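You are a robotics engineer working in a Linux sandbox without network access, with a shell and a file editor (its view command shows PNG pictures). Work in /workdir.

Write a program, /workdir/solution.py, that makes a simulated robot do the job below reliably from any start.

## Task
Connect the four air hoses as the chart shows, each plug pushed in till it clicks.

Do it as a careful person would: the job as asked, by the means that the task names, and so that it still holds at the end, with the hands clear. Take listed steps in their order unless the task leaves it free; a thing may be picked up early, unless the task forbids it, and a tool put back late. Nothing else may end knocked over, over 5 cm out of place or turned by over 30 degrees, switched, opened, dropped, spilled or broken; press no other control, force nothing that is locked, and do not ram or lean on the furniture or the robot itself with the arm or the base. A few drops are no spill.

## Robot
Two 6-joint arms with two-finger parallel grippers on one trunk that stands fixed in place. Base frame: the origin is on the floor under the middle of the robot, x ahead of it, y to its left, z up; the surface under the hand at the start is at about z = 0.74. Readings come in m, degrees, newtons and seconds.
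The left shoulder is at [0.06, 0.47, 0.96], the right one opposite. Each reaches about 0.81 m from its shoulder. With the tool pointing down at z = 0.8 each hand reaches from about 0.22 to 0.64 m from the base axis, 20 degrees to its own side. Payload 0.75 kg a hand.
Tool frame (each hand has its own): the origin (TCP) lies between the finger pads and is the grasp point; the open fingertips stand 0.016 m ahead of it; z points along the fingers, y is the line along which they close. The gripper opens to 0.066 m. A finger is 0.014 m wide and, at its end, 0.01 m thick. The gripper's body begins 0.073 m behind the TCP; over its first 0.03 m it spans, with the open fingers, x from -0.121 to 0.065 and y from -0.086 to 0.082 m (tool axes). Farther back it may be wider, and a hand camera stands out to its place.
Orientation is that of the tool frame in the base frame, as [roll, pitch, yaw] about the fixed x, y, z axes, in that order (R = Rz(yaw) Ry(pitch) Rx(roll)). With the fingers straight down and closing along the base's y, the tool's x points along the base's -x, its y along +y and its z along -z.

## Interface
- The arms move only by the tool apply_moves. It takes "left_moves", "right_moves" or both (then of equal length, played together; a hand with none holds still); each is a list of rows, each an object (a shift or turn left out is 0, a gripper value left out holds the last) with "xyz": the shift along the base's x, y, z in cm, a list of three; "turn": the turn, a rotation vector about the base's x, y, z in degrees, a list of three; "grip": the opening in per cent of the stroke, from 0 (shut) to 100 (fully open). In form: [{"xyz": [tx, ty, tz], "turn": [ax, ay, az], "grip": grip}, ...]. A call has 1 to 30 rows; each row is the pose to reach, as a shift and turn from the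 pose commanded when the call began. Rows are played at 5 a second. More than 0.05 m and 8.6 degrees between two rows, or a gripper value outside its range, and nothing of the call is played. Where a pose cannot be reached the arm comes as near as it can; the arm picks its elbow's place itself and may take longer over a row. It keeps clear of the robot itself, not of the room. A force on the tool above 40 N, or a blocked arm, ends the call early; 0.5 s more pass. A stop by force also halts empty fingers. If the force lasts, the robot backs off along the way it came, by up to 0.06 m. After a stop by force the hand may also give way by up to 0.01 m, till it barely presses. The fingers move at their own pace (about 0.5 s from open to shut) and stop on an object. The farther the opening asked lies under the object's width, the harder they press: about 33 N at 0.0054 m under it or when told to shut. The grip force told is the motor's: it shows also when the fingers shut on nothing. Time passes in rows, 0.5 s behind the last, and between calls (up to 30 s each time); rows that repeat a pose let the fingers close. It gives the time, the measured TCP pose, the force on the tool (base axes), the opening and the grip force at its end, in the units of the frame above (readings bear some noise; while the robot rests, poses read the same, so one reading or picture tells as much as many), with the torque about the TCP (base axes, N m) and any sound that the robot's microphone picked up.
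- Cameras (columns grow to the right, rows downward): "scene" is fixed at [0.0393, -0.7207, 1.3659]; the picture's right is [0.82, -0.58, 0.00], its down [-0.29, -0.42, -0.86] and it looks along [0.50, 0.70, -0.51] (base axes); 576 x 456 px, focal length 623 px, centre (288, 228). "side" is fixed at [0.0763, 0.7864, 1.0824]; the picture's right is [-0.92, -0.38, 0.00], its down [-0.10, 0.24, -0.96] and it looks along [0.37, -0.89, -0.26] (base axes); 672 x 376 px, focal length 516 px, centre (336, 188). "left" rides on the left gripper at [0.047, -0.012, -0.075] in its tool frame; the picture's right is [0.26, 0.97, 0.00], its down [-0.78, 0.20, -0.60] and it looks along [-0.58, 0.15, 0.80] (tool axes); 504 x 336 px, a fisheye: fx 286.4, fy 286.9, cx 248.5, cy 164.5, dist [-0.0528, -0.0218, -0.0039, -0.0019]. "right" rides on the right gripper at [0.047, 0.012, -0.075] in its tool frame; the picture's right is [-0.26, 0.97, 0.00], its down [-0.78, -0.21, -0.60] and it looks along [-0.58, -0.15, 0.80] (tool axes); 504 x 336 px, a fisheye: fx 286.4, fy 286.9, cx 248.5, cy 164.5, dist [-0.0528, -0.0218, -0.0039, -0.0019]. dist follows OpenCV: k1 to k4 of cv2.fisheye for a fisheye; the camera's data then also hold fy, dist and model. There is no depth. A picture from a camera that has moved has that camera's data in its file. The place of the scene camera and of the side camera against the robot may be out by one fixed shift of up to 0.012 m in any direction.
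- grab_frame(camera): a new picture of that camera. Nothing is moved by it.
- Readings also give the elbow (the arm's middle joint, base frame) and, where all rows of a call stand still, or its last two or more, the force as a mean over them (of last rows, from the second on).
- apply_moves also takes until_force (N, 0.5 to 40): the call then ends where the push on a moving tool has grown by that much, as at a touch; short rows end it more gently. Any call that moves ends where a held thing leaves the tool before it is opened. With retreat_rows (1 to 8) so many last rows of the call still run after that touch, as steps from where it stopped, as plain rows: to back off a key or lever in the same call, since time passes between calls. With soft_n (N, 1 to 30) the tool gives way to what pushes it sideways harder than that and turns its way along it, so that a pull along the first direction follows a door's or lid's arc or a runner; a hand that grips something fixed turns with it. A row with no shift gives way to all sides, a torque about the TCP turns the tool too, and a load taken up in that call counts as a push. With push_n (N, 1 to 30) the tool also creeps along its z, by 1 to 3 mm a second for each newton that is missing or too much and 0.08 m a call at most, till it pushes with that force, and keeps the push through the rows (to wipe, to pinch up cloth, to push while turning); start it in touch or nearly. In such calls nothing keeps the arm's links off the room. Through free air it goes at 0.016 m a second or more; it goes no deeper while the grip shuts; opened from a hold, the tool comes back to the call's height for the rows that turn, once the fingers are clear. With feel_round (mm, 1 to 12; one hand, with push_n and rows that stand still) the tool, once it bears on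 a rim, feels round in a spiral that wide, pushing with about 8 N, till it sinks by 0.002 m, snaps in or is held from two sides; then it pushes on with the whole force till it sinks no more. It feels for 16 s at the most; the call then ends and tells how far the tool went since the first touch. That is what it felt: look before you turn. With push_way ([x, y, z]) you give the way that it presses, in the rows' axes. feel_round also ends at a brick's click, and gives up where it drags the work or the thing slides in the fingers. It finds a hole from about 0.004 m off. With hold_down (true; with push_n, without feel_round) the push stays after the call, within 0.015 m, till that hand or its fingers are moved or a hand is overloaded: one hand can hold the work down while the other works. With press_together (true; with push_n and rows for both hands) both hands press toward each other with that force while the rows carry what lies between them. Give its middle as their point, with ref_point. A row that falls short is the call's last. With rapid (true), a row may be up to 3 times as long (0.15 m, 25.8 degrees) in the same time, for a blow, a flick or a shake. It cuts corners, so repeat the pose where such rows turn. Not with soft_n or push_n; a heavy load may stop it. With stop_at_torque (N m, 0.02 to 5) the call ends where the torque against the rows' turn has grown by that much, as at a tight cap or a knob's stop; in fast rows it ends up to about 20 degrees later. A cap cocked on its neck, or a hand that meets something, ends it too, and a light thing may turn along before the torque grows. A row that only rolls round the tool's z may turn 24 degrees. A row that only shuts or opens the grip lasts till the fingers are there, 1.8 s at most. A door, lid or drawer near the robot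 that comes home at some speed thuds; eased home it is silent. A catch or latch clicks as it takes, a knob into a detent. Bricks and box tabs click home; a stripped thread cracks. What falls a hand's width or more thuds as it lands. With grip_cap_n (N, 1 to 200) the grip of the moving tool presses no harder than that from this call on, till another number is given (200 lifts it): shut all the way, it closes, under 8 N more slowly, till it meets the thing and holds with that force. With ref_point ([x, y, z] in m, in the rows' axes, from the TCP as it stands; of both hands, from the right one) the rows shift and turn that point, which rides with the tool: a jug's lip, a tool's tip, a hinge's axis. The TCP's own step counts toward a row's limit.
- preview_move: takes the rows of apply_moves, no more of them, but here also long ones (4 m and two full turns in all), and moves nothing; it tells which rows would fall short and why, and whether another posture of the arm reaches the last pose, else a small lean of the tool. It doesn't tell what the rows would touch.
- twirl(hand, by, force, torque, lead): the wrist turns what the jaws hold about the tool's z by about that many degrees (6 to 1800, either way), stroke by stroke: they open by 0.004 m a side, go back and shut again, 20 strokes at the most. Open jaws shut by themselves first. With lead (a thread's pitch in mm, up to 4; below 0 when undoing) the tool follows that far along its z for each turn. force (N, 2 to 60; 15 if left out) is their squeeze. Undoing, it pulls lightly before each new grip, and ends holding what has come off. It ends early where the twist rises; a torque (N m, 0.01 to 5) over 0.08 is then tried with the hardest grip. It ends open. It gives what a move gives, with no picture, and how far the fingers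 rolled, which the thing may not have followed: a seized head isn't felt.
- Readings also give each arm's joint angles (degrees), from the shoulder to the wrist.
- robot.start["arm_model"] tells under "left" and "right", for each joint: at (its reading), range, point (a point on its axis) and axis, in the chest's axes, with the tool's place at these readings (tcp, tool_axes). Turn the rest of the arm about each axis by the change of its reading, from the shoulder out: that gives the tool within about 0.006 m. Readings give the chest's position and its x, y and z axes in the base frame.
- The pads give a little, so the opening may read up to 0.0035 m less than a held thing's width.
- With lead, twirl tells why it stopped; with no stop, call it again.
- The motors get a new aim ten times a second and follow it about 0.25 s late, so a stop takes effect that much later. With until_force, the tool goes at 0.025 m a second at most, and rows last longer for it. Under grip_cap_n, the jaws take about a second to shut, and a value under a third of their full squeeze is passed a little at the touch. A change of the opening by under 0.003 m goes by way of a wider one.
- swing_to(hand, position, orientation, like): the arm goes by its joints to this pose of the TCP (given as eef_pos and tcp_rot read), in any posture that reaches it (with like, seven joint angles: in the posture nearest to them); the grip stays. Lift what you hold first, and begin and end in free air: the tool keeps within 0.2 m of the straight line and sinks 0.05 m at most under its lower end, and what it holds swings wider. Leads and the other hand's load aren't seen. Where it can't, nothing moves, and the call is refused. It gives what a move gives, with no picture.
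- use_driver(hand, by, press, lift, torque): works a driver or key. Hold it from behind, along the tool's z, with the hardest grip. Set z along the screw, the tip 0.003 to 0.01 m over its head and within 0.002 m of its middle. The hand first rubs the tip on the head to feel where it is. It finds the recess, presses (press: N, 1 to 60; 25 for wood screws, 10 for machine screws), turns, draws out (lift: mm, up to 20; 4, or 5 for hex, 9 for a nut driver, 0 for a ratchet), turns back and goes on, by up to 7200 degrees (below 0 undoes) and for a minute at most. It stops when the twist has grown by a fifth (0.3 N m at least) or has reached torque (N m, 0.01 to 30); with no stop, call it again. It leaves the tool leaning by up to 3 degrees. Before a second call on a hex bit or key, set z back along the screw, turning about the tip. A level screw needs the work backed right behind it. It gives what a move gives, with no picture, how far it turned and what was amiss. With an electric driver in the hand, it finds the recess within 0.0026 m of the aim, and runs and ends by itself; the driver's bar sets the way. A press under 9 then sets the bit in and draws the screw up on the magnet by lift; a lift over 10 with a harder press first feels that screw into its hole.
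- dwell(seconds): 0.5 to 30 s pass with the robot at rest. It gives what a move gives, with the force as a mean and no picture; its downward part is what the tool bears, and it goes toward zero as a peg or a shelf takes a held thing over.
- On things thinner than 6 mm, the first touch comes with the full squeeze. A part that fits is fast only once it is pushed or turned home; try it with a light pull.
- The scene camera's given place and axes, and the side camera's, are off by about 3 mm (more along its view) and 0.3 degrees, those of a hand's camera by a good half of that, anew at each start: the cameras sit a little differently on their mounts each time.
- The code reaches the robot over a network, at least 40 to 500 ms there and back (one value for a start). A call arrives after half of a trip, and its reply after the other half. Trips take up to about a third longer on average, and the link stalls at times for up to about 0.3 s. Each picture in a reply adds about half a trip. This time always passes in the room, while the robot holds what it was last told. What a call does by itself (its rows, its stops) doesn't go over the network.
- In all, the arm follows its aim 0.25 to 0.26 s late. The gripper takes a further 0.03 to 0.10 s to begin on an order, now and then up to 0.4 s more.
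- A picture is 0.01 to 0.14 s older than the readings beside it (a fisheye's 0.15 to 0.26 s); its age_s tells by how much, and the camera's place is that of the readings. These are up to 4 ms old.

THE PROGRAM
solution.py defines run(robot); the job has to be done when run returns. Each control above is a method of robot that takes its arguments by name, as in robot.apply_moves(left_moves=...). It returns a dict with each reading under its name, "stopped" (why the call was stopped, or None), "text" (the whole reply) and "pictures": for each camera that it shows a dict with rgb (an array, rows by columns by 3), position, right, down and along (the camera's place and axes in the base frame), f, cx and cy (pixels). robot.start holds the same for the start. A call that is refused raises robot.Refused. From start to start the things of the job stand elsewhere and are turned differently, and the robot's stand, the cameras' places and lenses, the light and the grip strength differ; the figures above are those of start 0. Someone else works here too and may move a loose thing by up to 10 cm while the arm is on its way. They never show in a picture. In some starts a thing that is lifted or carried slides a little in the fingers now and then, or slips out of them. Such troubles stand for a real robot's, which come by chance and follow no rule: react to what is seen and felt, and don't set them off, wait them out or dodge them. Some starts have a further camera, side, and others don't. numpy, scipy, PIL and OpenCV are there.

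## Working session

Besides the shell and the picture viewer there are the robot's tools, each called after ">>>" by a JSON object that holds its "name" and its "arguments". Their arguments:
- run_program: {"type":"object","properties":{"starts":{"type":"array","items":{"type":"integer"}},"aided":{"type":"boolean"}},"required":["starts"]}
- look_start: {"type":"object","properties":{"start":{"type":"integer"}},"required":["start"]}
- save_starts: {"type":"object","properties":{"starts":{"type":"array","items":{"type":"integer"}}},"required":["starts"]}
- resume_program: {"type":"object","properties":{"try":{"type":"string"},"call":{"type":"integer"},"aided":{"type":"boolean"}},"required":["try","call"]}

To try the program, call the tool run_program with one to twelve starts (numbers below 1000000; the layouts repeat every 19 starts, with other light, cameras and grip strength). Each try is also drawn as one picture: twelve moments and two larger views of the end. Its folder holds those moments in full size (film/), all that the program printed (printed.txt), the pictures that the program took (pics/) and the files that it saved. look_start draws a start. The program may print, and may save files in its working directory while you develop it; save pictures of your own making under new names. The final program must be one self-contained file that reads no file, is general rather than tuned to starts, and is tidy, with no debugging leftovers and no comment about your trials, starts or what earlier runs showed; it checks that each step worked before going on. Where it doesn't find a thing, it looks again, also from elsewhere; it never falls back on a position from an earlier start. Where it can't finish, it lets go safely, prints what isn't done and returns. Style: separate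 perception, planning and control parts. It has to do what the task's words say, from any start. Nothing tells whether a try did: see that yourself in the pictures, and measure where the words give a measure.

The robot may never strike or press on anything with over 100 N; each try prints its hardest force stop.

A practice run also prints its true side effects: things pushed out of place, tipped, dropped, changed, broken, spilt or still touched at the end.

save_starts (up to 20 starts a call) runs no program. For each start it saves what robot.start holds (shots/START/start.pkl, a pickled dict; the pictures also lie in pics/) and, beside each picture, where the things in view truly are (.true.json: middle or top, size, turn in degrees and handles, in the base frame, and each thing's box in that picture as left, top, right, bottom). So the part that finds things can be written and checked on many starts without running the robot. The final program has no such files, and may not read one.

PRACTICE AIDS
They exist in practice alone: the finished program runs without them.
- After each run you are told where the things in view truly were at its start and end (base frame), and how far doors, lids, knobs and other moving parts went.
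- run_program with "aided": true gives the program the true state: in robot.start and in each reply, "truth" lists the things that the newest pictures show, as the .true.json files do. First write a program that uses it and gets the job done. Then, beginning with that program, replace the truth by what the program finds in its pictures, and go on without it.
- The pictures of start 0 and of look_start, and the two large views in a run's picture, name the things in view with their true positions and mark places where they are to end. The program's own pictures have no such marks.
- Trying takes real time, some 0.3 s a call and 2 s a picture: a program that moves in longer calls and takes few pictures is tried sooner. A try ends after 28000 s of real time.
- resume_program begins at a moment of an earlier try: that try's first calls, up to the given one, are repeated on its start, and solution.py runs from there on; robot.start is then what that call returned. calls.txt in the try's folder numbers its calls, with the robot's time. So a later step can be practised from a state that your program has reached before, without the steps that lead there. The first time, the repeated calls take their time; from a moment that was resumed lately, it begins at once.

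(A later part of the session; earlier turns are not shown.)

```bash
cd /workdir; cat src/p0_geometry.py src/p1_perception.py
```

```text
"""Connects four air hoses between a valve block and four devices, as the hose chart shows.

Geometry    frames, arm kinematics and the measures of plugs, fixture and gripper
Perception  finds fixture, chart and plugs in the hand cameras and calibrates the arms on the way
Planning    chooses the next plug, the arm, the grasp and, where needed, a place to hand it over
Control     moves the soft arms precisely, picks, lays down and inserts plugs
Job         repeats look, plan and act until every plug is seen to be home

Lengths are in metres, angles in radians unless a name says otherwise, poses are 4 x 4 matrices.
"""
import functools
import itertools
from dataclasses import dataclass

import cv2
import numpy as np
from scipy.ndimage import map_coordinates
from scipy.optimize import linear_sum_assignment
from scipy.spatial.transform import Rotation

# ======================================================================================
# Geometry
# ======================================================================================

HANDS = ("left", "right")
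SIDE = {"left": 1, "right": -1}
COLOURS = ("red", "yellow", "green", "blue")
X, Y, Z = np.eye(3)

TABLE_Z = 0.74

# Plug frame: origin in the middle of the eight-sided barrel, x toward the nipple.
BARREL_RADIUS = 0.008
BARREL_HALF = 0.014
PLUG_TIP = 0.028
PLUG_TAIL = -0.022
NIPPLE_LENGTH = PLUG_TIP - BARREL_HALF
HOSE_LENGTH = 0.45

# Fixture frame: origin on the common face, in the middle of the row of ports; x points inward.
PORT_HEIGHT = 0.04
PORT_Y = np.array([0.285, 0.172, 0.066, 0.022, -0.022, -0.066, -0.172, -0.285])
VALVE_PORTS = (2, 3, 4, 5)
DEVICE_PORTS = (0, 1, 6, 7)
RING_RADII = (0.0104, 0.00655, 0.0042)
NUMBER_PLATE = (0.00975, 0.0172, 0.0372)
NAME_PLATE = (0.0289, 0.0193, 0.0364)
FIXTURE_BOXES = np.array(
    [[(0.0, -0.088, -0.04), (0.045, 0.088, 0.04)], [(0.005, -0.082, 0.04), (0.04, 0.082, 0.07)],
     [(0.011, -0.337, -0.04), (0.035, 0.337, -0.034)]]
    + [[(0.0, y - 0.03, -0.04), (0.045, y + 0.03, 0.04)] for y in PORT_Y[list(DEVICE_PORTS)]]
    + [[(front, PORT_Y[port] - half, 0.04), (0.042, PORT_Y[port] + half, top)]
       for port, front, half, top in ((0, 0.002, 0.02, 0.082), (1, 0.008, 0.028, 0.108),
                                      (6, 0.002, 0.02, 0.082), (7, 0.01, 0.012, 0.087))])

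# Tool frame: sections of a finger as (z, half width in x, thickness in y).
FINGER_SECTIONS = ((0.016, 0.006, 0.002), (-0.012, 0.014, 0.014), (-0.032, 0.022, 0.025),
                   (-0.05, 0.028, 0.029), (-0.073, 0.021, 0.029))
HAND_BOXES = np.array([[(-0.02, -0.08, -0.099), (0.02, 0.08, -0.073)],
                       [(-0.042, -0.021, -0.135), (0.01, 0.021, -0.099)],
                       [(-0.121, -0.021, -0.137), (-0.068, 0.021, -0.095)],
                       [(0.04, -0.035, -0.095), (0.065, 0.035, -0.072)],
                       [(-0.04, -0.04, -0.22), (0.04, 0.04, -0.135)]])
FULL_OPENING = 0.066


def other_hand(hand):
    return HANDS[1 - HANDS.index(hand)]


def turn(axis, angle):
    return cv2.Rodrigues(np.asarray(axis, float) * angle)[0]


def frame(rotation=np.eye(3), position=(0, 0, 0)):
    pose = np.eye(4)
    pose[:3, :3], pose[:3, 3] = rotation, position
    return pose


def inverse(pose):
    return frame(pose[:3, :3].T, -pose[:3, :3].T @ pose[:3, 3])


def carry(pose, points):
    return np.asarray(points) @ pose[:3, :3].T + pose[:3, 3]


def moved(pose, shift):
    """The pose shifted along the axes that it is given in."""
    return frame(pose[:3, :3], pose[:3, 3] + shift)


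def twisted(pose, twist):
    """The pose shifted and turned (rotation vector) along its own axes."""
    return pose @ frame(turn(twist[3:6], 1.0), twist[:3])


def twist_between(first, second):
    step = inverse(first) @ second
    return np.r_[step[:3, 3], Rotation.from_matrix(step[:3, :3]).as_rotvec()]


def distance(first, second):
    return np.linalg.norm(first[:3, 3] - second[:3, 3])


def heading(pose):
    return np.arctan2(pose[1, 0], pose[0, 0])


def unit(vectors):
    return vectors / np.linalg.norm(vectors, axis=-1, keepdims=True)


def nearest_rotation(matrix):
    left, _, right = np.linalg.svd(matrix)
    return left @ right


def angle_about(axis, first, second):
    return np.arctan2(np.linalg.det([axis, first, second]),
                      first @ second - (axis @ first) * (axis @ second))


def tool_axes(yaw, lean, roll=0.0):
    """Fingers down, leaning toward the heading yaw, the hand rolled about that heading."""
    return turn(Z, yaw) @ turn(X, roll) @ turn(Y, -lean) @ np.diag([-1.0, 1.0, -1.0])


def lying_pose(x, y, yaw):
    """A plug that lies flat on the table."""
    return frame(turn(Z, yaw), (x, y, TABLE_Z + BARREL_RADIUS))


def port_pose(fixture, port, depth=NIPPLE_LENGTH, roll=0.0):
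    """A plug on a port's axis, its tip this deep behind the face."""
    return fixture @ frame(turn(X, roll), (depth - PLUG_TIP, PORT_Y[port], 0))


def held_pose(axis, place):
    """The pose in the tool's frame of a plug with this axis, its z on the side of the wrist."""
    across = unit(np.cross(axis, Z))
    return frame(np.c_[axis, across, np.cross(axis, across)], place)


def squared(held):
    """A plug's pose in the tool's frame as the flat pads leave it: in their middle plane."""
    return held_pose(unit(held[:3, 0] * (1, 0, 1)), held[:3, 3] * (1, 0, 1))


def prism(radius, start, end):
    """The corners of an eight-sided rod along x."""
    angles = np.pi / 8 + np.arange(8) * np.pi / 4
    ring = np.c_[np.zeros(8), np.cos(angles), np.sin(angles)] * radius / np.cos(np.pi / 8)
    return np.vstack([ring + start * X, ring + end * X])


BARREL = prism(BARREL_RADIUS, -BARREL_HALF, BARREL_HALF)
NIPPLE = prism(0.004, BARREL_HALF, PLUG_TIP)


def finger_sections(opening, side):
    """The four corners of each cross-section of one finger, from the tip back."""
    return np.array([[(x * half, side * (opening / 2 + y * thick), z)
                      for x, y in ((1, 0), (1, 1), (-1, 1), (-1, 0))]
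                     for z, half, thick in FINGER_SECTIONS])


class Chain:
    """Kinematics of a six-joint arm with a spherical wrist."""

    JOINTS = [0, 1, 3, 4, 5, 6]

    def __init__(self, model, chest):
        angles = np.radians(model["at"])[self.JOINTS]
        self.limits = np.radians(model["range"])[self.JOINTS]
        self.axes = unit(np.array(model["axis"])[self.JOINTS]) @ chest[:3, :3].T
        self.points = carry(chest, np.array(model["point"])[self.JOINTS])
        self.tool = chest @ frame(nearest_rotation(np.array(model["tool_axes"]).T), model["tcp"])
        self.ahead = turn(self.axes[0], -angles[0]) @ (self.points[4] - self.points[1])
        self.tool, self.axes, self.points = self.posture(-angles)
        self.wrist = carry(inverse(self.tool), self.points[4])

    def posture(self, angles):
        """The tool's pose, and each joint's axis and a point on it."""
        rotation, shift, axes, points = np.eye(3), np.zeros(3), [], []
        for axis, point, angle in zip(self.axes, self.points, angles):
            axes.append(rotation @ axis)
            points.append(rotation @ point + shift)
            rotation = rotation @ turn(axis, angle)
            shift = points[-1] - rotation @ point
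        return frame(rotation, shift) @ self.tool, np.array(axes), np.array(points)

    def forward(self, angles):
        return self.posture(angles)[0]

    def torques(self, angles, force):
        """The joint torques with which the tool exerts this force."""
        tool, axes, points = self.posture(angles)
        return np.cross(axes, tool[:3, 3] - points) @ force

    def holding_torques(self, angles):
        """The joint torques that bear the weight of upper arm, forearm and hand."""
        tool, axes, points = self.posture(angles)
        parts = (((points[1] + points[2]) / 2, 7.8, 2), ((points[2] + points[4]) / 2, 8.8, 4),
                 (carry(tool, (0, 0, -0.11)), 8.8, 6))
        return sum(weight * np.cross(axes, middle - points)[:, 2] * (np.arange(6) < joints)
                   for middle, weight, joints in parts)

    def solve(self, pose):
        """Joint angles for a tool pose, elbow up and wrist bent down; stretched if out of reach."""
        axes, points = self.axes, self.points
        reach = carry(pose, self.wrist) - points[1]
        upper, fore = points[2] - points[1], points[4] - points[2]
        cosine = ((reach @ reach - upper @ upper - fore @ fore)
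                  / (2 * np.linalg.norm(upper) * np.linalg.norm(fore)))
        elbow = np.arccos(np.clip(cosine, -1, 1)) - angle_about(axes[2], upper, fore)
        waist = angle_about(axes[0], self.ahead, reach)
        shoulder = angle_about(axes[1], upper + turn(axes[2], elbow) @ fore,
                               turn(axes[0], -waist) @ reach)
        arm = turn(axes[0], waist) @ turn(axes[1], shoulder) @ turn(axes[2], elbow)
        rest = arm.T @ pose[:3, :3] @ self.tool[:3, :3].T
        bend = np.arccos(np.clip(axes[5] @ rest @ axes[5], -1, 1))
        forearm = angle_about(axes[3], turn(axes[4], bend) @ axes[5], rest @ axes[5])
        rest = (turn(axes[3], forearm) @ turn(axes[4], bend)).T @ rest
        spin = angle_about(axes[5], axes[4], rest @ axes[4])
        return np.array([waist, shoulder, elbow, forearm, bend, spin])


# ======================================================================================
# Perception
# ======================================================================================

def sample(image, pixels):
    return map_coordinates(image, [pixels[..., 1], pixels[..., 0]], order=1, mode="nearest")


def grown(mask, pixels):
    disc = cv2.getStructuringElement(cv2.MORPH_ELLIPSE, (2 * pixels + 1, 2 * pixels + 1))
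    return cv2.dilate(mask.astype(np.uint8), disc) > 0


def bridged(mask, pixels):
    """The mask with its gaps of up to twice this width filled."""
    return ~grown(~grown(mask, pixels), pixels)


def fill_hull(image, pixels):
    hull = cv2.convexHull(np.round(pixels * 16).astype(np.int32))
    cv2.fillConvexPoly(image, hull, 1, shift=4)
    return image


class Picture:
    """A hand camera's picture, split into colour layers, with the camera's pose."""

    def __init__(self, data, camera, tool, opening):
        self.camera, self.tool = camera, tool
        self.focal = np.array([data["f"], data.get("fy", data["f"])])
        self.centre = np.array([data["cx"], data["cy"]])
        self.distortion = np.r_[np.asarray(data["dist"])[::-1], 1.0]
        self.shape = data["rgb"].shape[:2]
        self._split_colours(data["rgb"].astype(np.float32))
        self.hidden = self._fingers(opening)

    def _split_colours(self, rgb):
        grey = rgb.mean(axis=2)
        bright = grey > 0.7 * np.percentile(grey, 90)
        rgb = cv2.GaussianBlur(rgb / np.median(rgb[bright], axis=0).astype(np.float32), (0, 0), 0.7)
        red, green, blue = np.moveaxis(rgb, 2, 0)
        self.layers = {"red": red - np.maximum(green, blue),
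                       "yellow": np.minimum(red, green) - blue - np.abs(red - green) / 2,
                       "green": green - np.maximum(red, blue),
                       "blue": blue - red,
                       "brass": (red + green) / 2 - blue,
                       "light": rgb.mean(axis=2),
                       "dark": -rgb.mean(axis=2)}
        self.value = rgb.max(axis=2)
        self.masks, self.traces = {}, {}
        for colour, purity in (("red", 0.33), ("yellow", 0.3), ("green", 0.2), ("blue", 0.42)):
            strength = self.layers[colour] / (purity * (self.value + 0.08))
            glints = bridged(strength > 1, 8) & (strength > 0.35) & (self.value > 0.6)
            self.masks[colour], self.traces[colour] = (strength > 1) | glints, strength > 0.6

    def other_colours(self, colour):
        """The pixels of other hoses and plugs, which may lie in front of one of this colour."""
        others = np.any([self.masks[other] for other in COLOURS if other != colour], axis=0)
        return grown(others, 2) & ~self.masks[colour]

    def _fingers(self, opening):
        region = np.zeros(self.shape, np.uint8)
        for side in (-1, 1):
            sections = carry(self.tool, finger_sections(opening, side))
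            steps = np.concatenate([np.linspace(a, b, 4) for a, b in zip(sections, sections[1:])])
            for pair in zip(steps, steps[1:]):
                fill_hull(region, self.project(np.vstack(pair)))
        dark = cv2.morphologyEx((self.value < 0.45).astype(np.uint8), cv2.MORPH_OPEN, np.ones((2, 2)))
        coloured = np.any(list(self.masks.values()), axis=0)
        return grown(grown(region, 14) & (dark > 0) & ~coloured, 2)

    def project(self, points):
        local = (np.asarray(points) - self.camera[:3, 3]) @ self.camera[:3, :3]
        radius = np.maximum(np.hypot(local[..., 0], local[..., 1]), 1e-9)
        angle = np.minimum(np.arctan2(radius, local[..., 2]), 1.35)
        scale = angle * np.polyval(self.distortion, angle ** 2) / radius
        return local[..., :2] * scale[..., None] * self.focal + self.centre

    def rays(self, pixels):
        flat = (np.asarray(pixels) - self.centre) / self.focal
        radius = angle = np.maximum(np.linalg.norm(flat, axis=-1, keepdims=True), 1e-9)
        for _ in range(10):
            angle = np.minimum(radius / np.polyval(self.distortion, angle ** 2), 1.35)
        local = np.concatenate([flat / radius * np.sin(angle), np.cos(angle)], axis=-1)
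        return local @ self.camera[:3, :3].T

    def on_level(self, pixels, height):
        """Where the pixels' rays meet a level plane; far away if they miss it."""
        rays = self.rays(pixels)
        return self.camera[:3, 3] + rays * (height - self.camera[2, 3]) / np.minimum(rays[..., 2:], -0.02)

    def range_to(self, points):
        return np.linalg.norm(np.asarray(points) - self.camera[:3, 3], axis=-1)

    def shows(self, pixels, border=4):
        """Which pixels lie in the picture and are not hidden."""
        size = np.array(self.shape[::-1])
        inside = np.all((pixels >= border) & (pixels <= size - 1 - border), axis=-1)
        cells = np.clip(np.round(pixels).astype(int), 0, size - 1)
        return inside & ~self.hidden[cells[..., 1], cells[..., 0]]

    def silhouette(self, points):
        return fill_hull(np.zeros(self.shape, np.uint8), self.project(points)) > 0

    def flattened(self, image, points):
        """The image resampled on a grid of points."""
        pixels = self.project(points).astype(np.float32)
        return cv2.remap(image.astype(np.float32), pixels[..., 0], pixels[..., 1], cv2.INTER_LINEAR)


# --- fitting models to edges ----------------------------------------------------------

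@dataclass
class Fit:
    pose: np.ndarray
    information: np.ndarray
    edges: int
    support: float


def find_edges(layer, pixels, normals, reach):
    """Offset along each normal and steepness of the nearest place where the layer falls off."""
    steps = np.arange(-reach - 1, reach + 1.01, 0.5)
    profile = sample(layer, pixels[:, None] + steps[None, :, None] * normals[:, None])
    fall, steps = profile[:, :-2] - profile[:, 2:], steps[1:-1]
    rows = np.arange(len(pixels))
    best = (fall * np.exp(-0.6 * (steps / reach) ** 2))[:, 1:-1].argmax(axis=1) + 1
    for _ in range(2):
        climb = np.sign(fall[rows, best + 1] - fall[rows, best - 1]).astype(int)
        higher = fall[rows, best + climb] > fall[rows, best]
        best = np.clip(best + climb * higher, 1, len(steps) - 2)
    before, peak, after = (fall[rows, best + shift] for shift in (-1, 0, 1))
    offset = steps[best] + 0.25 * (before - after) / np.minimum(before - 2 * peak + after, -1e-6)
    return offset, peak * ((peak >= before) & (peak >= after))


def fit_outline(picture, outline, expected, spread, reaches, start=None, faintest=0.035):
    """The pose at which a model's outline meets the picture's edges.

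    outline(pose) gives points in the model's frame, their outward normals in the picture and
    the layers that they show in. spread is the covariance of the twist from the expected pose.
    A seventh unknown takes up the swelling of outlines by blur.
    """
    prior = np.zeros((7, 7))
    prior[:6, :6], prior[6, 6] = np.linalg.inv(spread), 1 / 0.25 ** 2
    state = np.r_[np.zeros(6) if start is None else twist_between(expected, start), 0.0]
    for reach in reaches:
        points, normals, layers = outline(twisted(expected, state))
        pixels = picture.project(carry(twisted(expected, state), points))
        offsets, steepness = np.zeros((2, len(points)))
        for name in set(layers):
            rows = layers == name
            offsets[rows], steepness[rows] = find_edges(picture.layers[name], pixels[rows],
                                                        normals[rows], reach)
        found = steepness > faintest
        if found.sum() < 8:
            return None
        points, normals = points[found], normals[found]
        targets = pixels[found] + offsets[found, None] * normals

        def misses(trial):
            seen = picture.project(carry(twisted(expected, trial), points))
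            return ((seen - targets) * normals).sum(axis=1) + trial[6]

        slopes = np.array([misses(state + 1e-5 * step) - misses(state) for step in np.eye(7)]).T / 1e-5
        for _ in range(4):
            miss = misses(state)
            weights = 1 / (1 + (miss / (0.25 * reach)) ** 2) / max(0.6, 0.3 * reach) ** 2
            data = (slopes.T * weights) @ slopes
            state = state - np.linalg.solve(data + prior, slopes.T @ (weights * miss) + prior @ state)
    edges = int((np.abs(misses(state)) < 1).sum())
    information = data[:6, :6] - np.outer(data[6, :6], data[6, :6]) / (data[6, 6] + prior[6, 6])
    return Fit(twisted(expected, state), information, edges, edges / len(found))


# --- the fixture ----------------------------------------------------------------------

def face_edges():
    """Points on the edges of the ports and plates: place, outward direction, layer and port."""
    angles = np.arange(20) * np.pi / 10
    circle = np.c_[np.zeros(20), np.cos(angles), np.sin(angles)]
    edges = []
    for port, centre in enumerate(np.outer(PORT_Y, Y)):
        for radius, sign, layer in zip(RING_RADII, (1, -1, 1), ("brass", "brass", "dark")):
            edges += [(centre + radius * way, sign * way, layer, port) for way in circle]
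        (half, low, high), layer = (NAME_PLATE, "light") if port in DEVICE_PORTS else (NUMBER_PLATE, "dark")
        for y in np.linspace(-0.8 * half, 0.8 * half, 10):
            edges += [(centre + (0, y, low), -Z, layer, port), (centre + (0, y, high), Z, layer, port)]
        for z in np.linspace(low + 0.003, high - 0.003, 5):
            edges += [(centre + (0, -half, z), -Y, layer, port), (centre + (0, half, z), Y, layer, port)]
    return [np.array(column) for column in zip(*edges)]


FACE_EDGES = face_edges()


def fixture_silhouette(picture, fixture):
    return np.any([picture.silhouette(carry(fixture, list(itertools.product(*zip(low, high)))))
                   for low, high in FIXTURE_BOXES], axis=0)


def fit_face(picture, expected, spread, taken, start=None):
    """The fixture's pose by the edges of its free ports and of its plates."""
    points, outward, layers, ports = FACE_EDGES
    usable = ~(np.isin(ports, list(taken)) & (points[:, 2] < 0.012))
    hoses = grown(picture.masks["red"] | picture.masks["green"] | picture.masks["blue"], 2)

    def outline(pose):
        pixels = picture.project(carry(pose, points))
        along = picture.project(carry(pose, points + 0.001 * np.cross(outward, X))) - pixels
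        out = picture.project(carry(pose, points + 0.001 * outward)) - pixels
        normals = unit(along[:, ::-1] * (1, -1) + 1e-9)
        scale = (normals * out).sum(axis=1)
        normals *= np.sign(scale)[:, None]
        keep = (usable & (np.abs(scale) > np.where(points[:, 2] < 0.012, 0.65, 0.4))
                & picture.shows(pixels + 2 * normals) & picture.shows(pixels - 2 * normals)
                & (sample(hoses.astype(np.float32), pixels) == 0))
        return points[keep], normals[keep], layers[keep]

    return fit_outline(picture, outline, expected, spread, (5, 3, 2, 2), start)


def find_rings(picture, near):
    """Pixels of brass rings, looked for on an upright plane through the point near."""
    ys, zs = np.meshgrid(np.arange(-0.55, 0.55, 0.001), np.arange(-0.08, 0.08, 0.001))
    grid = near + np.dstack([np.zeros_like(ys), ys, zs])
    brass = picture.flattened(picture.layers["brass"] / (picture.layers["light"] + 0.12), grid)
    best = np.zeros_like(brass)
    for scale in (0.7, 0.85, 1.0, 1.2):
        half = int(14 * scale)
        radius = np.hypot(*np.mgrid[-half:half + 1, -half:half + 1]) / scale
        ring = cv2.GaussianBlur(((radius > 6) & (radius < 10)).astype(np.float32), (0, 0), 1.2)
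        ring -= ring.mean()
        padded = cv2.copyMakeBorder(brass, half, half, half, half, cv2.BORDER_CONSTANT)
        contrast = cv2.matchTemplate(padded, ring, cv2.TM_CCORR) / (ring ** 2).sum()
        best = np.maximum(best, cv2.matchTemplate(padded, ring, cv2.TM_CCOEFF_NORMED) * (contrast > 0.12))
    peaks = (best == cv2.dilate(best, np.ones((15, 15)))) & (best > 0.62)
    return picture.project(grid[peaks])


def match_rings(picture, expected, spread, needed):
    """A rough pose of the fixture from the pattern of its rings, and how many rings agree."""
    rings = find_rings(picture, expected[:3, 3])
    prior = np.linalg.inv(spread)
    ports = np.outer(PORT_Y, Y)

    def seen(twist):
        return picture.project(carry(twisted(expected, twist), ports))

    def adjust(twist, port_rows, ring_rows):
        for _ in range(3):
            base = seen(twist)[port_rows]
            slopes = np.array([(seen(twist + 1e-5 * step)[port_rows] - base).ravel()
                               for step in np.eye(6)]).T / 1e-5
            miss = (base - rings[ring_rows]).ravel()
            twist = twist - np.linalg.solve(slopes.T @ slopes + prior, slopes.T @ miss + prior @ twist)
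        return twist

    best, best_score = None, -np.inf
    for port, ring in itertools.product(range(len(ports)), range(len(rings))):
        twist, port_rows = adjust(np.zeros(6), [port], [ring]), []
        if twist @ prior @ twist > 16:
            continue
        for allowance in (0.2, 0.15, 0.08, 0.0):
            gaps = np.linalg.norm(seen(twist)[:, None] - rings[None], axis=2)
            apart = np.linalg.norm(seen(twist) - rings[ring], axis=1)
            limit = 3 + allowance * apart * (apart < 80 if allowance == 0.2 else 1)
            port_rows = np.flatnonzero((gaps.min(axis=1) < limit)
                                       & (gaps.argmin(axis=0)[gaps.argmin(axis=1)] == np.arange(len(ports))))
            if len(port_rows):
                twist = adjust(twist, port_rows, gaps.argmin(axis=1)[port_rows])
        score = len(port_rows) - 0.1 * twist @ prior @ twist
        if len(port_rows) >= needed and score > best_score:
            best, best_score = twisted(expected, twist), score
    return best


class Calibration:
    """The arms' joint offsets, the cameras' mounts and the fixture's place, from views of its face.

    The unknowns are, for each hand, six joint offsets and a twist of the camera, and then the
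    fixture's x, y and yaw.
    """

    ARM_SPREAD = np.r_[np.radians([2, 2, 2, 3, 3, 3]), 0.0015, 0.0015, 0.002, np.radians([0.25] * 3)]
    FIXTURE_SPREAD = np.array([0.06, 0.12, np.radians(3)])
    FIXTURE_GUESS = np.array([0.53, 0.0, 0.0])
    VIEW_SPREAD = np.r_[[0.0004] * 3, np.radians([0.15] * 3)]

    def __init__(self, chains, mounts):
        self.chains, self.mounts = chains, mounts
        self.prior = np.diag(np.r_[self.ARM_SPREAD, self.ARM_SPREAD, self.FIXTURE_SPREAD] ** -2.0)
        self.values = np.zeros(27)
        self.covariance = np.linalg.inv(self.prior)
        self.views = []

    @staticmethod
    def _block(hand):
        return slice(12 * HANDS.index(hand), 12 * HANDS.index(hand) + 12)

    def offsets(self, hand):
        return self.values[self._block(hand)][:6]

    def mount(self, hand):
        return twisted(self.mounts[hand], self.values[self._block(hand)][6:])

    def tool(self, hand, joints):
        """The true pose of the tool at these joint readings."""
        return self.chains[hand].forward(joints + self.offsets(hand))

    def joints(self, hand, pose):
        """The joint readings at which the tool truly has this pose."""
        return self.chains[hand].solve(pose) - self.offsets(hand)

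    @property
    def fixture(self):
        x, y, yaw = self.FIXTURE_GUESS + self.values[24:]
        return frame(turn(Z, yaw), (x, y, TABLE_Z + PORT_HEIGHT))

    def count(self, hand):
        return sum(view[0] == hand for view in self.views)

    def _predict(self, hand, joints):
        """The fixture as the camera should see it, its slopes by the unknowns, and a view's noise."""
        tool, axes, points = self.chains[hand].posture(joints + self.offsets(hand))
        camera, fixture = tool @ self.mount(hand), self.fixture
        local = inverse(fixture)
        eye = local @ camera
        axes, points = axes @ local[:3, :3].T, carry(local, points)
        by_joints = np.c_[np.cross(points, axes), axes].T
        by_camera = np.block([[eye[:3, :3], np.cross(eye[:3, 3], eye[:3, :3].T).T],
                              [np.zeros((3, 3)), eye[:3, :3]]])
        slopes = np.zeros((6, 27))
        slopes[:, self._block(hand)] = -np.c_[by_joints, by_camera]
        slopes[:3, 24:26], slopes[5, 26] = local[:3, :2], 1
        noise = by_camera @ np.diag(self.VIEW_SPREAD ** 2) @ by_camera.T
        return inverse(camera) @ fixture, slopes, noise

    def spread(self, hand, joints):
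        """The covariance of the fixture's pose as seen from these joint readings."""
        _, slopes, noise = self._predict(hand, joints)
        return slopes @ self.covariance @ slopes.T + noise

    def add_view(self, hand, joints, seen, information):
        """Take in a fit of the fixture (pose in the camera's frame) and solve anew."""
        self.views.append((hand, joints, seen, information))
        for _ in range(3):
            normal, pull = self.prior.copy(), self.prior @ self.values
            for view_hand, view_joints, view_seen, view_information in self.views:
                predicted, slopes, noise = self._predict(view_hand, view_joints)
                miss = twist_between(view_seen, predicted)
                weight = view_information @ np.linalg.inv(np.eye(6) + noise @ view_information)
                if len(self.views) > 6:
                    weight = weight / (1 + miss @ weight @ miss / 40)
                normal += slopes.T @ weight @ slopes
                pull += slopes.T @ weight @ miss
            self.values = self.values - np.linalg.solve(normal, pull)
        self.covariance = np.linalg.inv(normal)
```

```bash
cd /workdir; cat src/p2_plugs.py src/p3_chart.py
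```

```text
# --- plugs ----------------------------------------------------------------------------

@dataclass(eq=False)
class Plug:
    """A loose plug. lead is the evidence that its pose's x points at the nipple."""
    colour: str
    pose: np.ndarray
    lead: float
    seen_from: float
    port: int = None


def reversed_pose(pose):
    return pose @ frame(turn(Z, np.pi))


def near_metal(picture, pose):
    """Corners round the nipple or ferrule, whichever is on the camera's side of the barrel."""
    end = np.sign(carry(inverse(pose), picture.camera[:3, 3])[0])
    return carry(pose, prism(0.0048, end * BARREL_HALF, end * 0.03))


def barrel_outline(picture, colour, visible):
    """The outline of a barrel, for fit_outline; visible(points, pixels) tells what may be used."""
    def outline(pose):
        corners = picture.project(carry(pose, BARREL))
        hull = cv2.convexHull(corners.astype(np.float32), returnPoints=False).ravel()
        points, normals = [], []
        for first, second in zip(hull, np.roll(hull, -1)):
            edge = corners[second] - corners[first]
            count = int(np.linalg.norm(edge) / 2.2 + 0.3)
            normal = unit(edge[::-1] * (1, -1))
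            normal *= np.sign(normal @ (corners[first] - corners.mean(axis=0)))
            for share in (np.arange(count) + 0.75) / (count + 0.5):
                points.append(BARREL[first] + share * (BARREL[second] - BARREL[first]))
                normals.append(normal)
        points, normals = np.reshape(points, (-1, 3)), np.reshape(normals, (-1, 2))
        pixels = picture.project(carry(pose, points))
        metal = picture.silhouette(near_metal(picture, pose))
        keep = visible(carry(pose, points), pixels + 1.5 * normals) & (sample(metal * 1.0, pixels) < 0.5)
        return points[keep], normals[keep], np.full(keep.sum(), colour)
    return outline


def match_barrel(picture, evidence, poses, leeway):
    """Of barrels that share a middle, the one that best covers the evidence, shifted by up to
    leeway pixels: its pose, the pixel of its middle and the share that it covers."""
    middle = picture.project(poses[0][:3, 3])
    outlines = [picture.project(carry(pose, BARREL)) - middle for pose in poses]
    rim = max(2, round(picture.focal[0] * 0.003 / picture.range_to(poses[0][:3, 3])))
    half = int(np.abs(outlines).max()) + rim + 1
    size = 2 * (half + leeway) + 1
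    shift = np.float32([[1, 0, half + leeway - middle[0]], [0, 1, half + leeway - middle[1]]])
    patch = cv2.warpAffine(evidence, shift, (size, size))
    best = (None, None, -np.inf)
    for pose, outline in zip(poses, outlines):
        inside = fill_hull(np.zeros((2 * half + 1,) * 2, np.uint8), outline + half) > 0
        metal = fill_hull(np.zeros((2 * half + 1,) * 2, np.uint8),
                          picture.project(near_metal(picture, pose)) - middle + half) > 0
        template = ((1.5 * inside - 0.5 * grown(inside, rim)) * ~(metal & inside)).astype(np.float32)
        scores = cv2.matchTemplate(patch, template, cv2.TM_CCORR)
        _, score, _, place = cv2.minMaxLoc(scores)
        if score > best[2]:
            best, area = (pose, middle + np.array(place) - leeway, score), (template > 0).sum()
    return best[0], best[1], best[2] / area


def colour_evidence(picture, colour):
    """1 where the colour shows, -1 where it doesn't, 0 where that can't be told."""
    unsure = picture.hidden | picture.other_colours(colour)
    return np.where(picture.masks[colour], 1, np.where(unsure, 0, -1)).astype(np.float32)


def hose_lead(picture, colour, pose):
    """From -1 to 1: how much more hose shows behind the barrel than ahead of it."""
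    barrel = picture.silhouette(carry(pose, BARREL))
    level = np.percentile(picture.layers[colour][barrel], 60)
    covered = grown(barrel, 2) * 1.0
    along, across = np.meshgrid(np.linspace(0.025, 0.042, 8), np.linspace(-1, 1, 9), indexing="ij")
    shares = []
    for end in (-1, 1):
        stub = np.dstack([end * along, across * (0.002 + 0.3 * (along - 0.025)), -0.15 * (along - 0.025)])
        pixels = picture.project(carry(pose, stub))
        seen = (picture.shows(pixels, 1) & (sample(covered, pixels) == 0)).all(axis=1)
        strength = np.clip((sample(picture.layers[colour], pixels).max(axis=1) / level - 0.12) / 0.25, 0, 1)
        shares.append(np.where(seen, strength, 0.5).mean())
    return shares[0] - shares[1]


FLAT_SPREAD = np.diag(np.r_[0.006, 0.006, 0.0012, 1e-4, np.radians([3, 15])] ** 2)
PROPPED_SPREAD = np.diag(np.r_[0.008, 0.008, 0.008, np.radians([8, 12, 15])] ** 2)


def fit_lying_plug(picture, colour, rough, radius):
    """A plug's pose near a rough one, flat on the table or else propped up on something; or None."""
    outline = barrel_outline(picture, colour, lambda points, at: picture.shows(at, 2))
    reaches = (max(3, round(radius / 4)), 3, 2, 2)
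    fit = fit_outline(picture, outline, rough, FLAT_SPREAD, reaches)
    if radius > 10 and not (fit and fit.support > 0.7):
        propped = fit_outline(picture, outline, rough, PROPPED_SPREAD, reaches[:1] + reaches)
        if (propped and -0.002 < propped.pose[2, 3] - rough[2, 3] < 0.02
                and propped.support > 0.1 + (fit.support if fit else 0)):
            fit = propped
    return fit.pose if fit and fit.support > 0.6 and fit.edges > 2 * radius else None


def find_lying_plugs(picture, colour, allowed):
    """The plugs of one colour that lie on the table, among the allowed pixels."""
    level = TABLE_Z + BARREL_RADIUS
    evidence = colour_evidence(picture, colour)
    solid = picture.masks[colour] | (bridged(picture.masks[colour], 9) & picture.other_colours(colour))
    thickness = cv2.distanceTransform((solid & allowed).astype(np.uint8), cv2.DIST_L2, 5)
    pixels = np.argwhere(thickness > 2.1)[:, ::-1]
    places = picture.on_level(pixels, level)
    radii = picture.focal[0] * BARREL_RADIUS / picture.range_to(places)
    fullness = thickness[pixels[:, 1], pixels[:, 0]] / radii
    plugs = []
    for _ in range(8):
        if not len(pixels) or fullness.max() < 0.47:
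            break
        peak = np.minimum(fullness, 1.1).argmax()
        poses = [lying_pose(*places[peak, :2], yaw) for yaw in np.radians(np.arange(0, 180, 10))]
        pose, middle, covered = match_barrel(picture, evidence, poses, int(1.5 * radii[peak]))
        pose = frame(pose[:3, :3], picture.on_level(middle, level))
        used = grown(picture.silhouette(carry(pose, BARREL)), 2)
        fullness[used[pixels[:, 1], pixels[:, 0]]] = fullness[peak] = 0
        pose = fit_lying_plug(picture, colour, pose, radii[peak]) if covered > 0.5 else None
        if pose is not None:
            evidence[used] = 0
            lead = hose_lead(picture, colour, pose)
            plugs.append(Plug(colour, pose if lead >= 0 else reversed_pose(pose), abs(lead),
                              picture.range_to(pose[:3, 3])))
    return plugs


HELD_SPREAD = np.diag(np.r_[0.003, 0.0015, 0.003, np.radians([4, 8, 1.5])] ** 2)
BLUR_GROWTH = 1.013  # A barrel's outline shows this much too large, and so too near.


@dataclass
class Hold:
    """A plug's pose in the tool's frame; firm if it was measured and lies well between the pads."""
    pose: np.ndarray
    firm: bool


def fit_rolled_barrel(picture, colour, expected, spread, visible):
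    """The best fit of a near barrel whose turn about its axis is unsure, or None."""
    level = np.median(picture.layers[colour][picture.silhouette(carry(expected, BARREL))])
    outline = barrel_outline(picture, colour, visible)
    best, needed = None, 0.5
    for roll in np.radians([0, 15, -15]):
        fit = fit_outline(picture, outline, expected @ frame(turn(X, roll)), spread, (7, 5, 3, 2, 2),
                          faintest=0.1 * level)
        if fit and fit.support > needed:
            best, needed = fit, fit.support + 0.04
    return best


def find_held_plug(picture, colour, expected, opening):
    """How the plug sits between the fingers, or None if it isn't there."""
    eye = carry(inverse(picture.tool), picture.camera[:3, 3])

    def visible(points, pixels):
        sight = carry(inverse(picture.tool), points) - eye
        share = (np.sign(eye[1]) * (opening / 2 - 0.001) - eye[1]) / (sight[:, 1] + 1e-9)
        x, _, z = (eye + share[:, None] * sight).T
        behind_finger = (share > 0) & (z < 0.0175) & (np.abs(x) < 0.0075 + 0.3 * (0.016 - z))
        return ~behind_finger & np.all((pixels > 2) & (pixels < np.array(picture.shape[::-1]) - 3), axis=1)

    poses = [picture.tool @ frame(turn(Y, pitch) @ expected[:3, :3], expected[:3, 3])
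             for pitch in np.radians(np.arange(-40, 41, 8))]
    pose, middle, covered = match_barrel(picture, colour_evidence(picture, colour), poses, 35)
    if covered < 0.4:
        return None
    pose = frame(pose[:3, :3], picture.camera[:3, 3] + picture.rays(middle) * picture.range_to(pose[:3, 3]))
    fit = fit_rolled_barrel(picture, colour, pose, HELD_SPREAD, visible)
    held = inverse(picture.tool) @ (fit.pose if fit else pose)
    axis, place = held[:3, 0], eye + BLUR_GROWTH * (held[:3, 3] - eye)
    firm = (fit is not None and opening < 0.0174 and abs(axis[1]) < 0.1
            and abs(place[0]) < 0.012 and place[2] < 0.017)
    return Hold(held_pose(axis, place), firm)


SEATED_SPREAD = np.diag(np.r_[0.003, 0.0005, 0.0005, np.radians([6, 1.5, 1.5])] ** 2)


def shows_port(picture, fixture, port):
    """Whether a plug in this port would show near, whole and from the side."""
    pose = port_pose(fixture, port)
    sight = carry(inverse(pose), picture.camera[:3, 3])
    return (np.linalg.norm(sight) < 0.24 and abs(unit(sight)[0]) < 0.85
            and picture.shows(picture.project(carry(pose, BARREL))).mean() > 0.8)


def find_seated_plug(picture, colour, fixture, port):
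    """How deep the tip of a plug of this colour is in the port, or None if there is none."""
    def coverage(depth):
        inside = picture.silhouette(carry(port_pose(fixture, port, depth), BARREL)) & ~picture.hidden
        return picture.masks[colour][inside].mean() if inside.any() else 0

    depth = max(np.arange(NIPPLE_LENGTH, 0, -0.002), key=coverage)
    if coverage(depth) < 0.5:
        return None
    fit = fit_rolled_barrel(picture, colour, port_pose(fixture, port, depth), SEATED_SPREAD,
                            lambda points, pixels: picture.shows(pixels, 2))
    return carry(inverse(fixture) @ fit.pose, PLUG_TIP * X)[0] if fit else depth


class Bench:
    """What is known of the table: the loose plugs, the plugs that are home and where hoses lie."""

    CELL = 0.002
    CORNER = np.array([0.16, -0.6])

    def __init__(self):
        self.loose = []
        self.home = {}
        self.fresh = set()
        cells = np.dstack(np.mgrid[:250, :600])
        self.grid = np.dstack([self.CORNER + self.CELL * cells, np.full(cells.shape[:2], TABLE_Z + 0.003)])
        self.hoses = {colour: np.zeros(cells.shape[:2], bool) for colour in COLOURS}
        self.surveyed = np.zeros(cells.shape[:2], bool)

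    def disturb(self):
        """Things may have moved: nothing counts as freshly seen any more."""
        self.fresh.clear()
        self.surveyed[:] = False

    def seat(self, port, colour):
        self.loose = [plug for plug in self.loose if plug.port != port]
        self.home[port] = colour

    def wanted(self, colour):
        return 2 - list(self.home.values()).count(colour)

    def accounted_for(self):
        """Whether every plug that isn't home has been seen since the last thing was moved."""
        return all(sum(plug.colour == colour and plug in self.fresh for plug in self.loose)
                   >= self.wanted(colour) for colour in COLOURS)

    def worth_of_pictures(self, fixture):
        """A function that tells how much a picture would add about the loose plugs."""
        stale = [plug.pose[:3, 3] for plug in self.loose if plug not in self.fresh]
        missing = sum(map(self.wanted, COLOURS)) - len(self.loose)
        cells = self.grid[::8, ::8][~self.surveyed[::8, ::8]]
        cells = cells[(np.abs(cells[:, 0] - fixture[0, 3] + 0.15) < 0.15) & (np.abs(cells[:, 1]) < 0.45)]
        points = np.vstack([*stale, cells])
        weights = np.r_[np.ones(len(stale)), np.full(len(cells), (0.1 + missing) / 400)]
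        return lambda picture: weights @ (picture.shows(picture.project(points), 14)
                                          & (picture.range_to(points) < 0.46))

    def _standing_things(self, picture, fixture):
        """The pixels where the fixture, a plug that is home or what lies beyond them shows."""
        covered = fixture_silhouette(picture, fixture)
        for port in self.home:
            covered |= picture.silhouette(carry(port_pose(fixture, port), 1.15 * BARREL))
        pixels = np.dstack(np.mgrid[:picture.shape[0]:4, :picture.shape[1]:4][::-1])
        places = picture.on_level(pixels, TABLE_Z)
        beyond = (carry(inverse(fixture), places)[..., 0] > 0.05) | (picture.range_to(places) > 0.6)
        beyond = cv2.resize(beyond.astype(np.uint8), picture.shape[::-1], interpolation=cv2.INTER_NEAREST)
        return covered | (beyond > 0)

    def update(self, picture, fixture):
        """Take in what a picture shows of the table; returns the plugs in it."""
        covered = self._standing_things(picture, fixture)
        found = [plug for colour in COLOURS if self.wanted(colour)
                 for plug in find_lying_plugs(picture, colour, ~covered)]
        for plug in found + self.loose:
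            picture.traces[plug.colour] &= ~grown(picture.silhouette(carry(plug.pose, 1.15 * BARREL)), 3)
        self._update_hoses(picture, covered)
        found = self._merge(found)
        self.fresh.update(found)
        self.loose = [plug for plug in self.loose if plug in found or not self._gone(picture, plug)]
        for colour in COLOURS:
            plugs = sorted((plug for plug in self.loose if plug.colour == colour),
                           key=lambda plug: (plug not in self.fresh, plug.seen_from))
            self.loose = [plug for plug in self.loose if plug not in plugs[self.wanted(colour):]]
        return [plug for plug in found if plug in self.loose]

    def _merge(self, sightings):
        """The known plugs that the sightings belong to; the rest become known."""
        gaps = np.array([[min(0.03, distance(seen.pose, plug.pose) + (seen.colour != plug.colour))
                          for plug in self.loose] for seen in sightings]).reshape(len(sightings), len(self.loose))
        known = {row: self.loose[column] for row, column in zip(*linear_sum_assignment(gaps))
                 if gaps[row, column] < 0.03}
        for row, plug in known.items():
            seen = sightings[row]
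            alike = plug.pose[:3, 0] @ seen.pose[:3, 0]
            lead = seen.lead + (np.sign(alike) * min(plug.lead, 1.5) if abs(alike) > 0.7 else 0)
            if not (plug in self.fresh and plug.seen_from < 0.7 * seen.seen_from and alike * lead > 0
                    and distance(plug.pose, seen.pose) < 0.01):
                plug.pose = seen.pose if lead >= 0 else reversed_pose(seen.pose)
                plug.seen_from = seen.seen_from
            plug.lead = abs(lead)
        self.loose += [seen for row, seen in enumerate(sightings) if row not in known]
        return [known.get(row, seen) for row, seen in enumerate(sightings)]

    @staticmethod
    def _gone(picture, plug):
        """Whether the picture shows the plug's place, and too little of its colour there."""
        corners = carry(plug.pose, BARREL)
        if picture.range_to(plug.pose[:3, 3]) > 0.5 or not picture.shows(picture.project(corners)).all():
            return False
        return picture.masks[plug.colour][picture.silhouette(corners)].mean() < 0.3

    def _update_hoses(self, picture, covered):
        pixels = picture.project(self.grid)
        steep = picture.range_to(self.grid) < min(0.5, 2.4 * (picture.camera[2, 3] - TABLE_Z))
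        seen = steep & picture.shows(pixels) & (picture.flattened(covered, self.grid) == 0)
        self.surveyed |= seen
        for colour in COLOURS:
            self.hoses[colour][seen] = picture.flattened(picture.traces[colour], self.grid)[seen] > 0.5

    def clutter(self, points, colours=COLOURS):
        """The share of these places on the table where a hose of these colours lies."""
        cells = np.round((points[:, :2] - self.CORNER) / self.CELL).astype(int)
        rows, columns = np.clip(cells, 0, np.array(self.grid.shape[:2]) - 1).T
        return np.mean(np.any([self.hoses[colour][rows, columns] for colour in colours], axis=0))


# --- the chart ------------------------------------------------------------------------

# Chart frame: origin on the table under its middle, x away from the reader. The board leans back.
CHART_LEAN = np.radians(30)
CHART_ROWS = 0.27 - 0.055 * np.arange(4)
CHART_GUESS = np.array([0.74, 0.0, 0.0])
CHART_BAR = (0.131, -0.039)
CHART_NUMBER = (0.183, 0.138)
CHART_WORD = (-0.047, -0.182)


def on_chart(ys, heights):
    """A grid of points on the board, row by row; heights are measured along its slope."""
    y, up = np.meshgrid(ys, heights)
    return np.dstack([up * np.sin(CHART_LEAN) - 0.125, y, up * np.cos(CHART_LEAN)])


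def chart_field(row, span):
    return on_chart(np.linspace(*span, int((span[0] - span[1]) / 0.0008)),
                    CHART_ROWS[row] + np.linspace(0.0295, -0.0105, 50))


def plate_field(port):
    half, low, high = NAME_PLATE if port in DEVICE_PORTS else NUMBER_PLATE
    y, z = np.meshgrid(np.arange(half - 0.0012, 0.0012 - half, -0.0003),
                       np.arange(high - 0.0015, low + 0.0015, -0.0003))
    return np.dstack([0 * y, PORT_Y[port] + y, z])


def sure_match(likeness, least, margin):
    """The column for each row in the best pairing, or None if that isn't clearly the right one."""
    rows = np.arange(len(likeness))
    pairings = sorted(itertools.permutations(rows), key=lambda columns: -likeness[rows, columns].sum())
    best, second = (likeness[rows, columns] for columns in pairings[:2])
    return pairings[0] if best.min() > least and best.sum() - second.sum() > margin else None


def find_chart(picture, covered):
    """The pose at which the chart's bars fit the coloured pixels best."""
    coloured = np.any(list(picture.traces.values()), axis=0)
    evidence = np.where(covered, 0, np.where(coloured, 1, -0.4)).astype(np.float32)
    evidence = cv2.GaussianBlur(evidence, (0, 0), 2)
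    along = np.linspace(CHART_BAR[0] - 0.004, CHART_BAR[1] + 0.004, 12)
    bars = on_chart(along, CHART_ROWS).reshape(-1, 3)
    beside = on_chart(along[::3], np.r_[CHART_ROWS - 0.011, CHART_ROWS + 0.011])
    beyond = on_chart(np.add(CHART_BAR, (0.005, -0.005)), CHART_ROWS)
    blank = np.vstack([beside.reshape(-1, 3), beyond.reshape(-1, 3)])

    def found(points, places, yaw):
        pixels = picture.project(places[:, None] + points @ turn(Z, yaw).T)
        return sample(evidence, pixels) * picture.shows(pixels)

    best = CHART_GUESS
    for reach, counts in (((0.15, 0.27, 0.4), (51, 55, 15)), ((0.02, 0.02, 0.1), (11, 11, 11)),
                          ((0.006, 0.006, 0.02), (9, 9, 5))):
        xs, ys, yaws = map(np.linspace, best - reach, best + reach, counts)
        places = np.array(list(itertools.product(xs, ys, [TABLE_Z])))
        scores = np.array([found(bars, places, yaw).sum(axis=1)
                           - np.maximum(found(blank, places, yaw), 0).sum(axis=1) for yaw in yaws])
        yaw, place = np.unravel_index(scores.argmax(), scores.shape)
        best = np.r_[places[place, :2], yaws[yaw]]
    return frame(turn(Z, best[2]), (*best[:2], TABLE_Z))


def bar_colours(picture, covered, chart):
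    """The colour of each row's bar, or None if four bars of different colours don't show."""
    pixels = picture.project(carry(chart, on_chart(np.linspace(*CHART_BAR, 40), CHART_ROWS)))
    shares = [(sample(grown(picture.traces[colour] & ~covered, 2) * 1.0, pixels)
               * picture.shows(pixels)).mean(axis=1) for colour in COLOURS]
    match = sure_match(np.transpose(shares), 0.15, 0.3)
    return match and [COLOURS[index] for index in match]


@dataclass
class Label:
    """Writing brought to a standard place and size, and how many pixels its field had."""
    ink: np.ndarray
    detail: float


def read_label(picture, field, covered, layer):
    """The writing on a field, in which it is the stronger in this layer; None if it isn't all in view."""
    pixels = picture.project(field)
    if picture.shows(pixels).mean() < 0.97 or picture.flattened(covered, field).mean() > 0.06:
        return None
    grey = picture.flattened(picture.layers[layer], field)
    paper, strongest = np.percentile(grey, (35, 98))
    ink = np.clip((grey - paper) / (strongest - paper + 1e-6), 0, 1)
    _, parts = cv2.connectedComponents((ink > 0.5).astype(np.uint8))
    ink = ink * grown(~np.isin(parts, np.r_[0, parts[0], parts[-1], parts[:, 0], parts[:, -1]]), 2)
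    if ink.mean() < 0.04 or strongest - paper < 0.08:
        return None
    moments = cv2.moments(ink)
    middle = np.array([moments["m10"], moments["m01"]]) / moments["m00"]
    size = 2.1 * np.sqrt(np.array([moments["mu20"], moments["mu02"]]) / moments["m00"])
    standard = np.dstack(np.meshgrid(np.linspace(-1, 1, 72), np.linspace(-1, 1, 24)))
    ink = cv2.GaussianBlur(sample(ink, middle + size * standard), (0, 0), 1.2)
    area = cv2.contourArea(pixels[[0, 0, -1, -1], [0, -1, -1, 0]].astype(np.float32))
    return Label(unit((ink - ink.mean()).ravel()), area)


class Chart:
    """Gathers the chart's rows and the fixture's plates from many pictures, and matches them.

    A plate goes by the name of its port, a field of the chart by its row and its span.
    """

    COLUMNS = ((CHART_NUMBER, VALVE_PORTS, "light"), (CHART_WORD, DEVICE_PORTS, "dark"))
    ROWS = range(len(CHART_ROWS))

    def __init__(self):
        self.pose = frame(position=(*CHART_GUESS[:2], TABLE_Z))
        self.colours = None
        self.labels = {}

    def read_plates(self, picture, fixture):
        for _, ports, layer in self.COLUMNS:
            for port in ports:
                field = carry(fixture, plate_field(port))
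                self._keep(port, read_label(picture, field, picture.hidden, layer))

    def read_rows(self, picture, fixture):
        covered = picture.hidden | fixture_silhouette(picture, fixture)
        pose = find_chart(picture, covered)
        colours = bar_colours(picture, covered, pose)
        if colours:
            self.pose, self.colours = pose, colours
            for row, (span, _, layer) in itertools.product(self.ROWS, self.COLUMNS):
                field = carry(pose, chart_field(row, span))
                self._keep((row, span), read_label(picture, field, covered, layer))

    def _keep(self, name, label):
        if label:
            labels = self.labels.get(name, []) + [label]
            self.labels[name] = sorted(labels, key=lambda label: -label.detail)[:4]

    def _likeness(self, span, ports):
        """For each row and port, how alike their labels are at best; 0 where one is unread."""
        def best(first, second):
            pairs = itertools.product(self.labels.get(first, []), self.labels.get(second, []))
            return max((a.ink @ b.ink for a, b in pairs), default=0)

        return np.array([[best((row, span), port) for port in ports] for row in self.ROWS])

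    def _doubtful(self):
        """The plates and the fields that are unread or, if none is, those that are like no other."""
        ports, fields = [], []
        for span, column_ports, _ in self.COLUMNS:
            weak = self._likeness(span, column_ports) < 0.85
            fields += [(row, span) for row in self.ROWS if weak[row].all()]
            ports += [port for port, column in zip(column_ports, weak.T) if column.all()]
        unread = [[name for name in names if name not in self.labels] for names in (ports, fields)]
        return unread if any(unread) else (ports, fields)

    def worth_of_pictures(self, fixture):
        """A function that tells how much a picture would add to the reading."""
        ports, fields = self._doubtful()
        plates = [carry(fixture, plate_field(port)[::10, ::10]) for port in ports]
        fields = [carry(self.pose, chart_field(*name)[::7, ::7]) for name in fields]
        bars = carry(self.pose, on_chart(np.linspace(*CHART_BAR, 10), CHART_ROWS))

        def worth(picture):
            def clear(points, covered):
                pixels = picture.project(points)
                return picture.shows(pixels, 10) & (sample(covered, pixels) == 0)

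            fingers = grown(picture.hidden, 10) * 1.0
            blocked = fingers + fixture_silhouette(picture, fixture)
            value = sum(0.12 / picture.range_to(plate).max() for plate in plates if clear(plate, fingers).all())
            if clear(bars, blocked).mean(axis=1).min() > 0.25:
                value += sum(clear(field, blocked).mean() ** 8 for field in fields)
            return value

        return worth

    def wiring(self):
        """For each colour its valve port and its device's port; None while that isn't sure."""
        valves, devices = (sure_match(self._likeness(span, ports), 0.72, 0.2)
                           for span, ports, _ in self.COLUMNS)
        if not (valves and devices):
            return None
        return {colour: (VALVE_PORTS[valve], DEVICE_PORTS[device])
                for colour, valve, device in zip(self.colours, valves, devices)}
```

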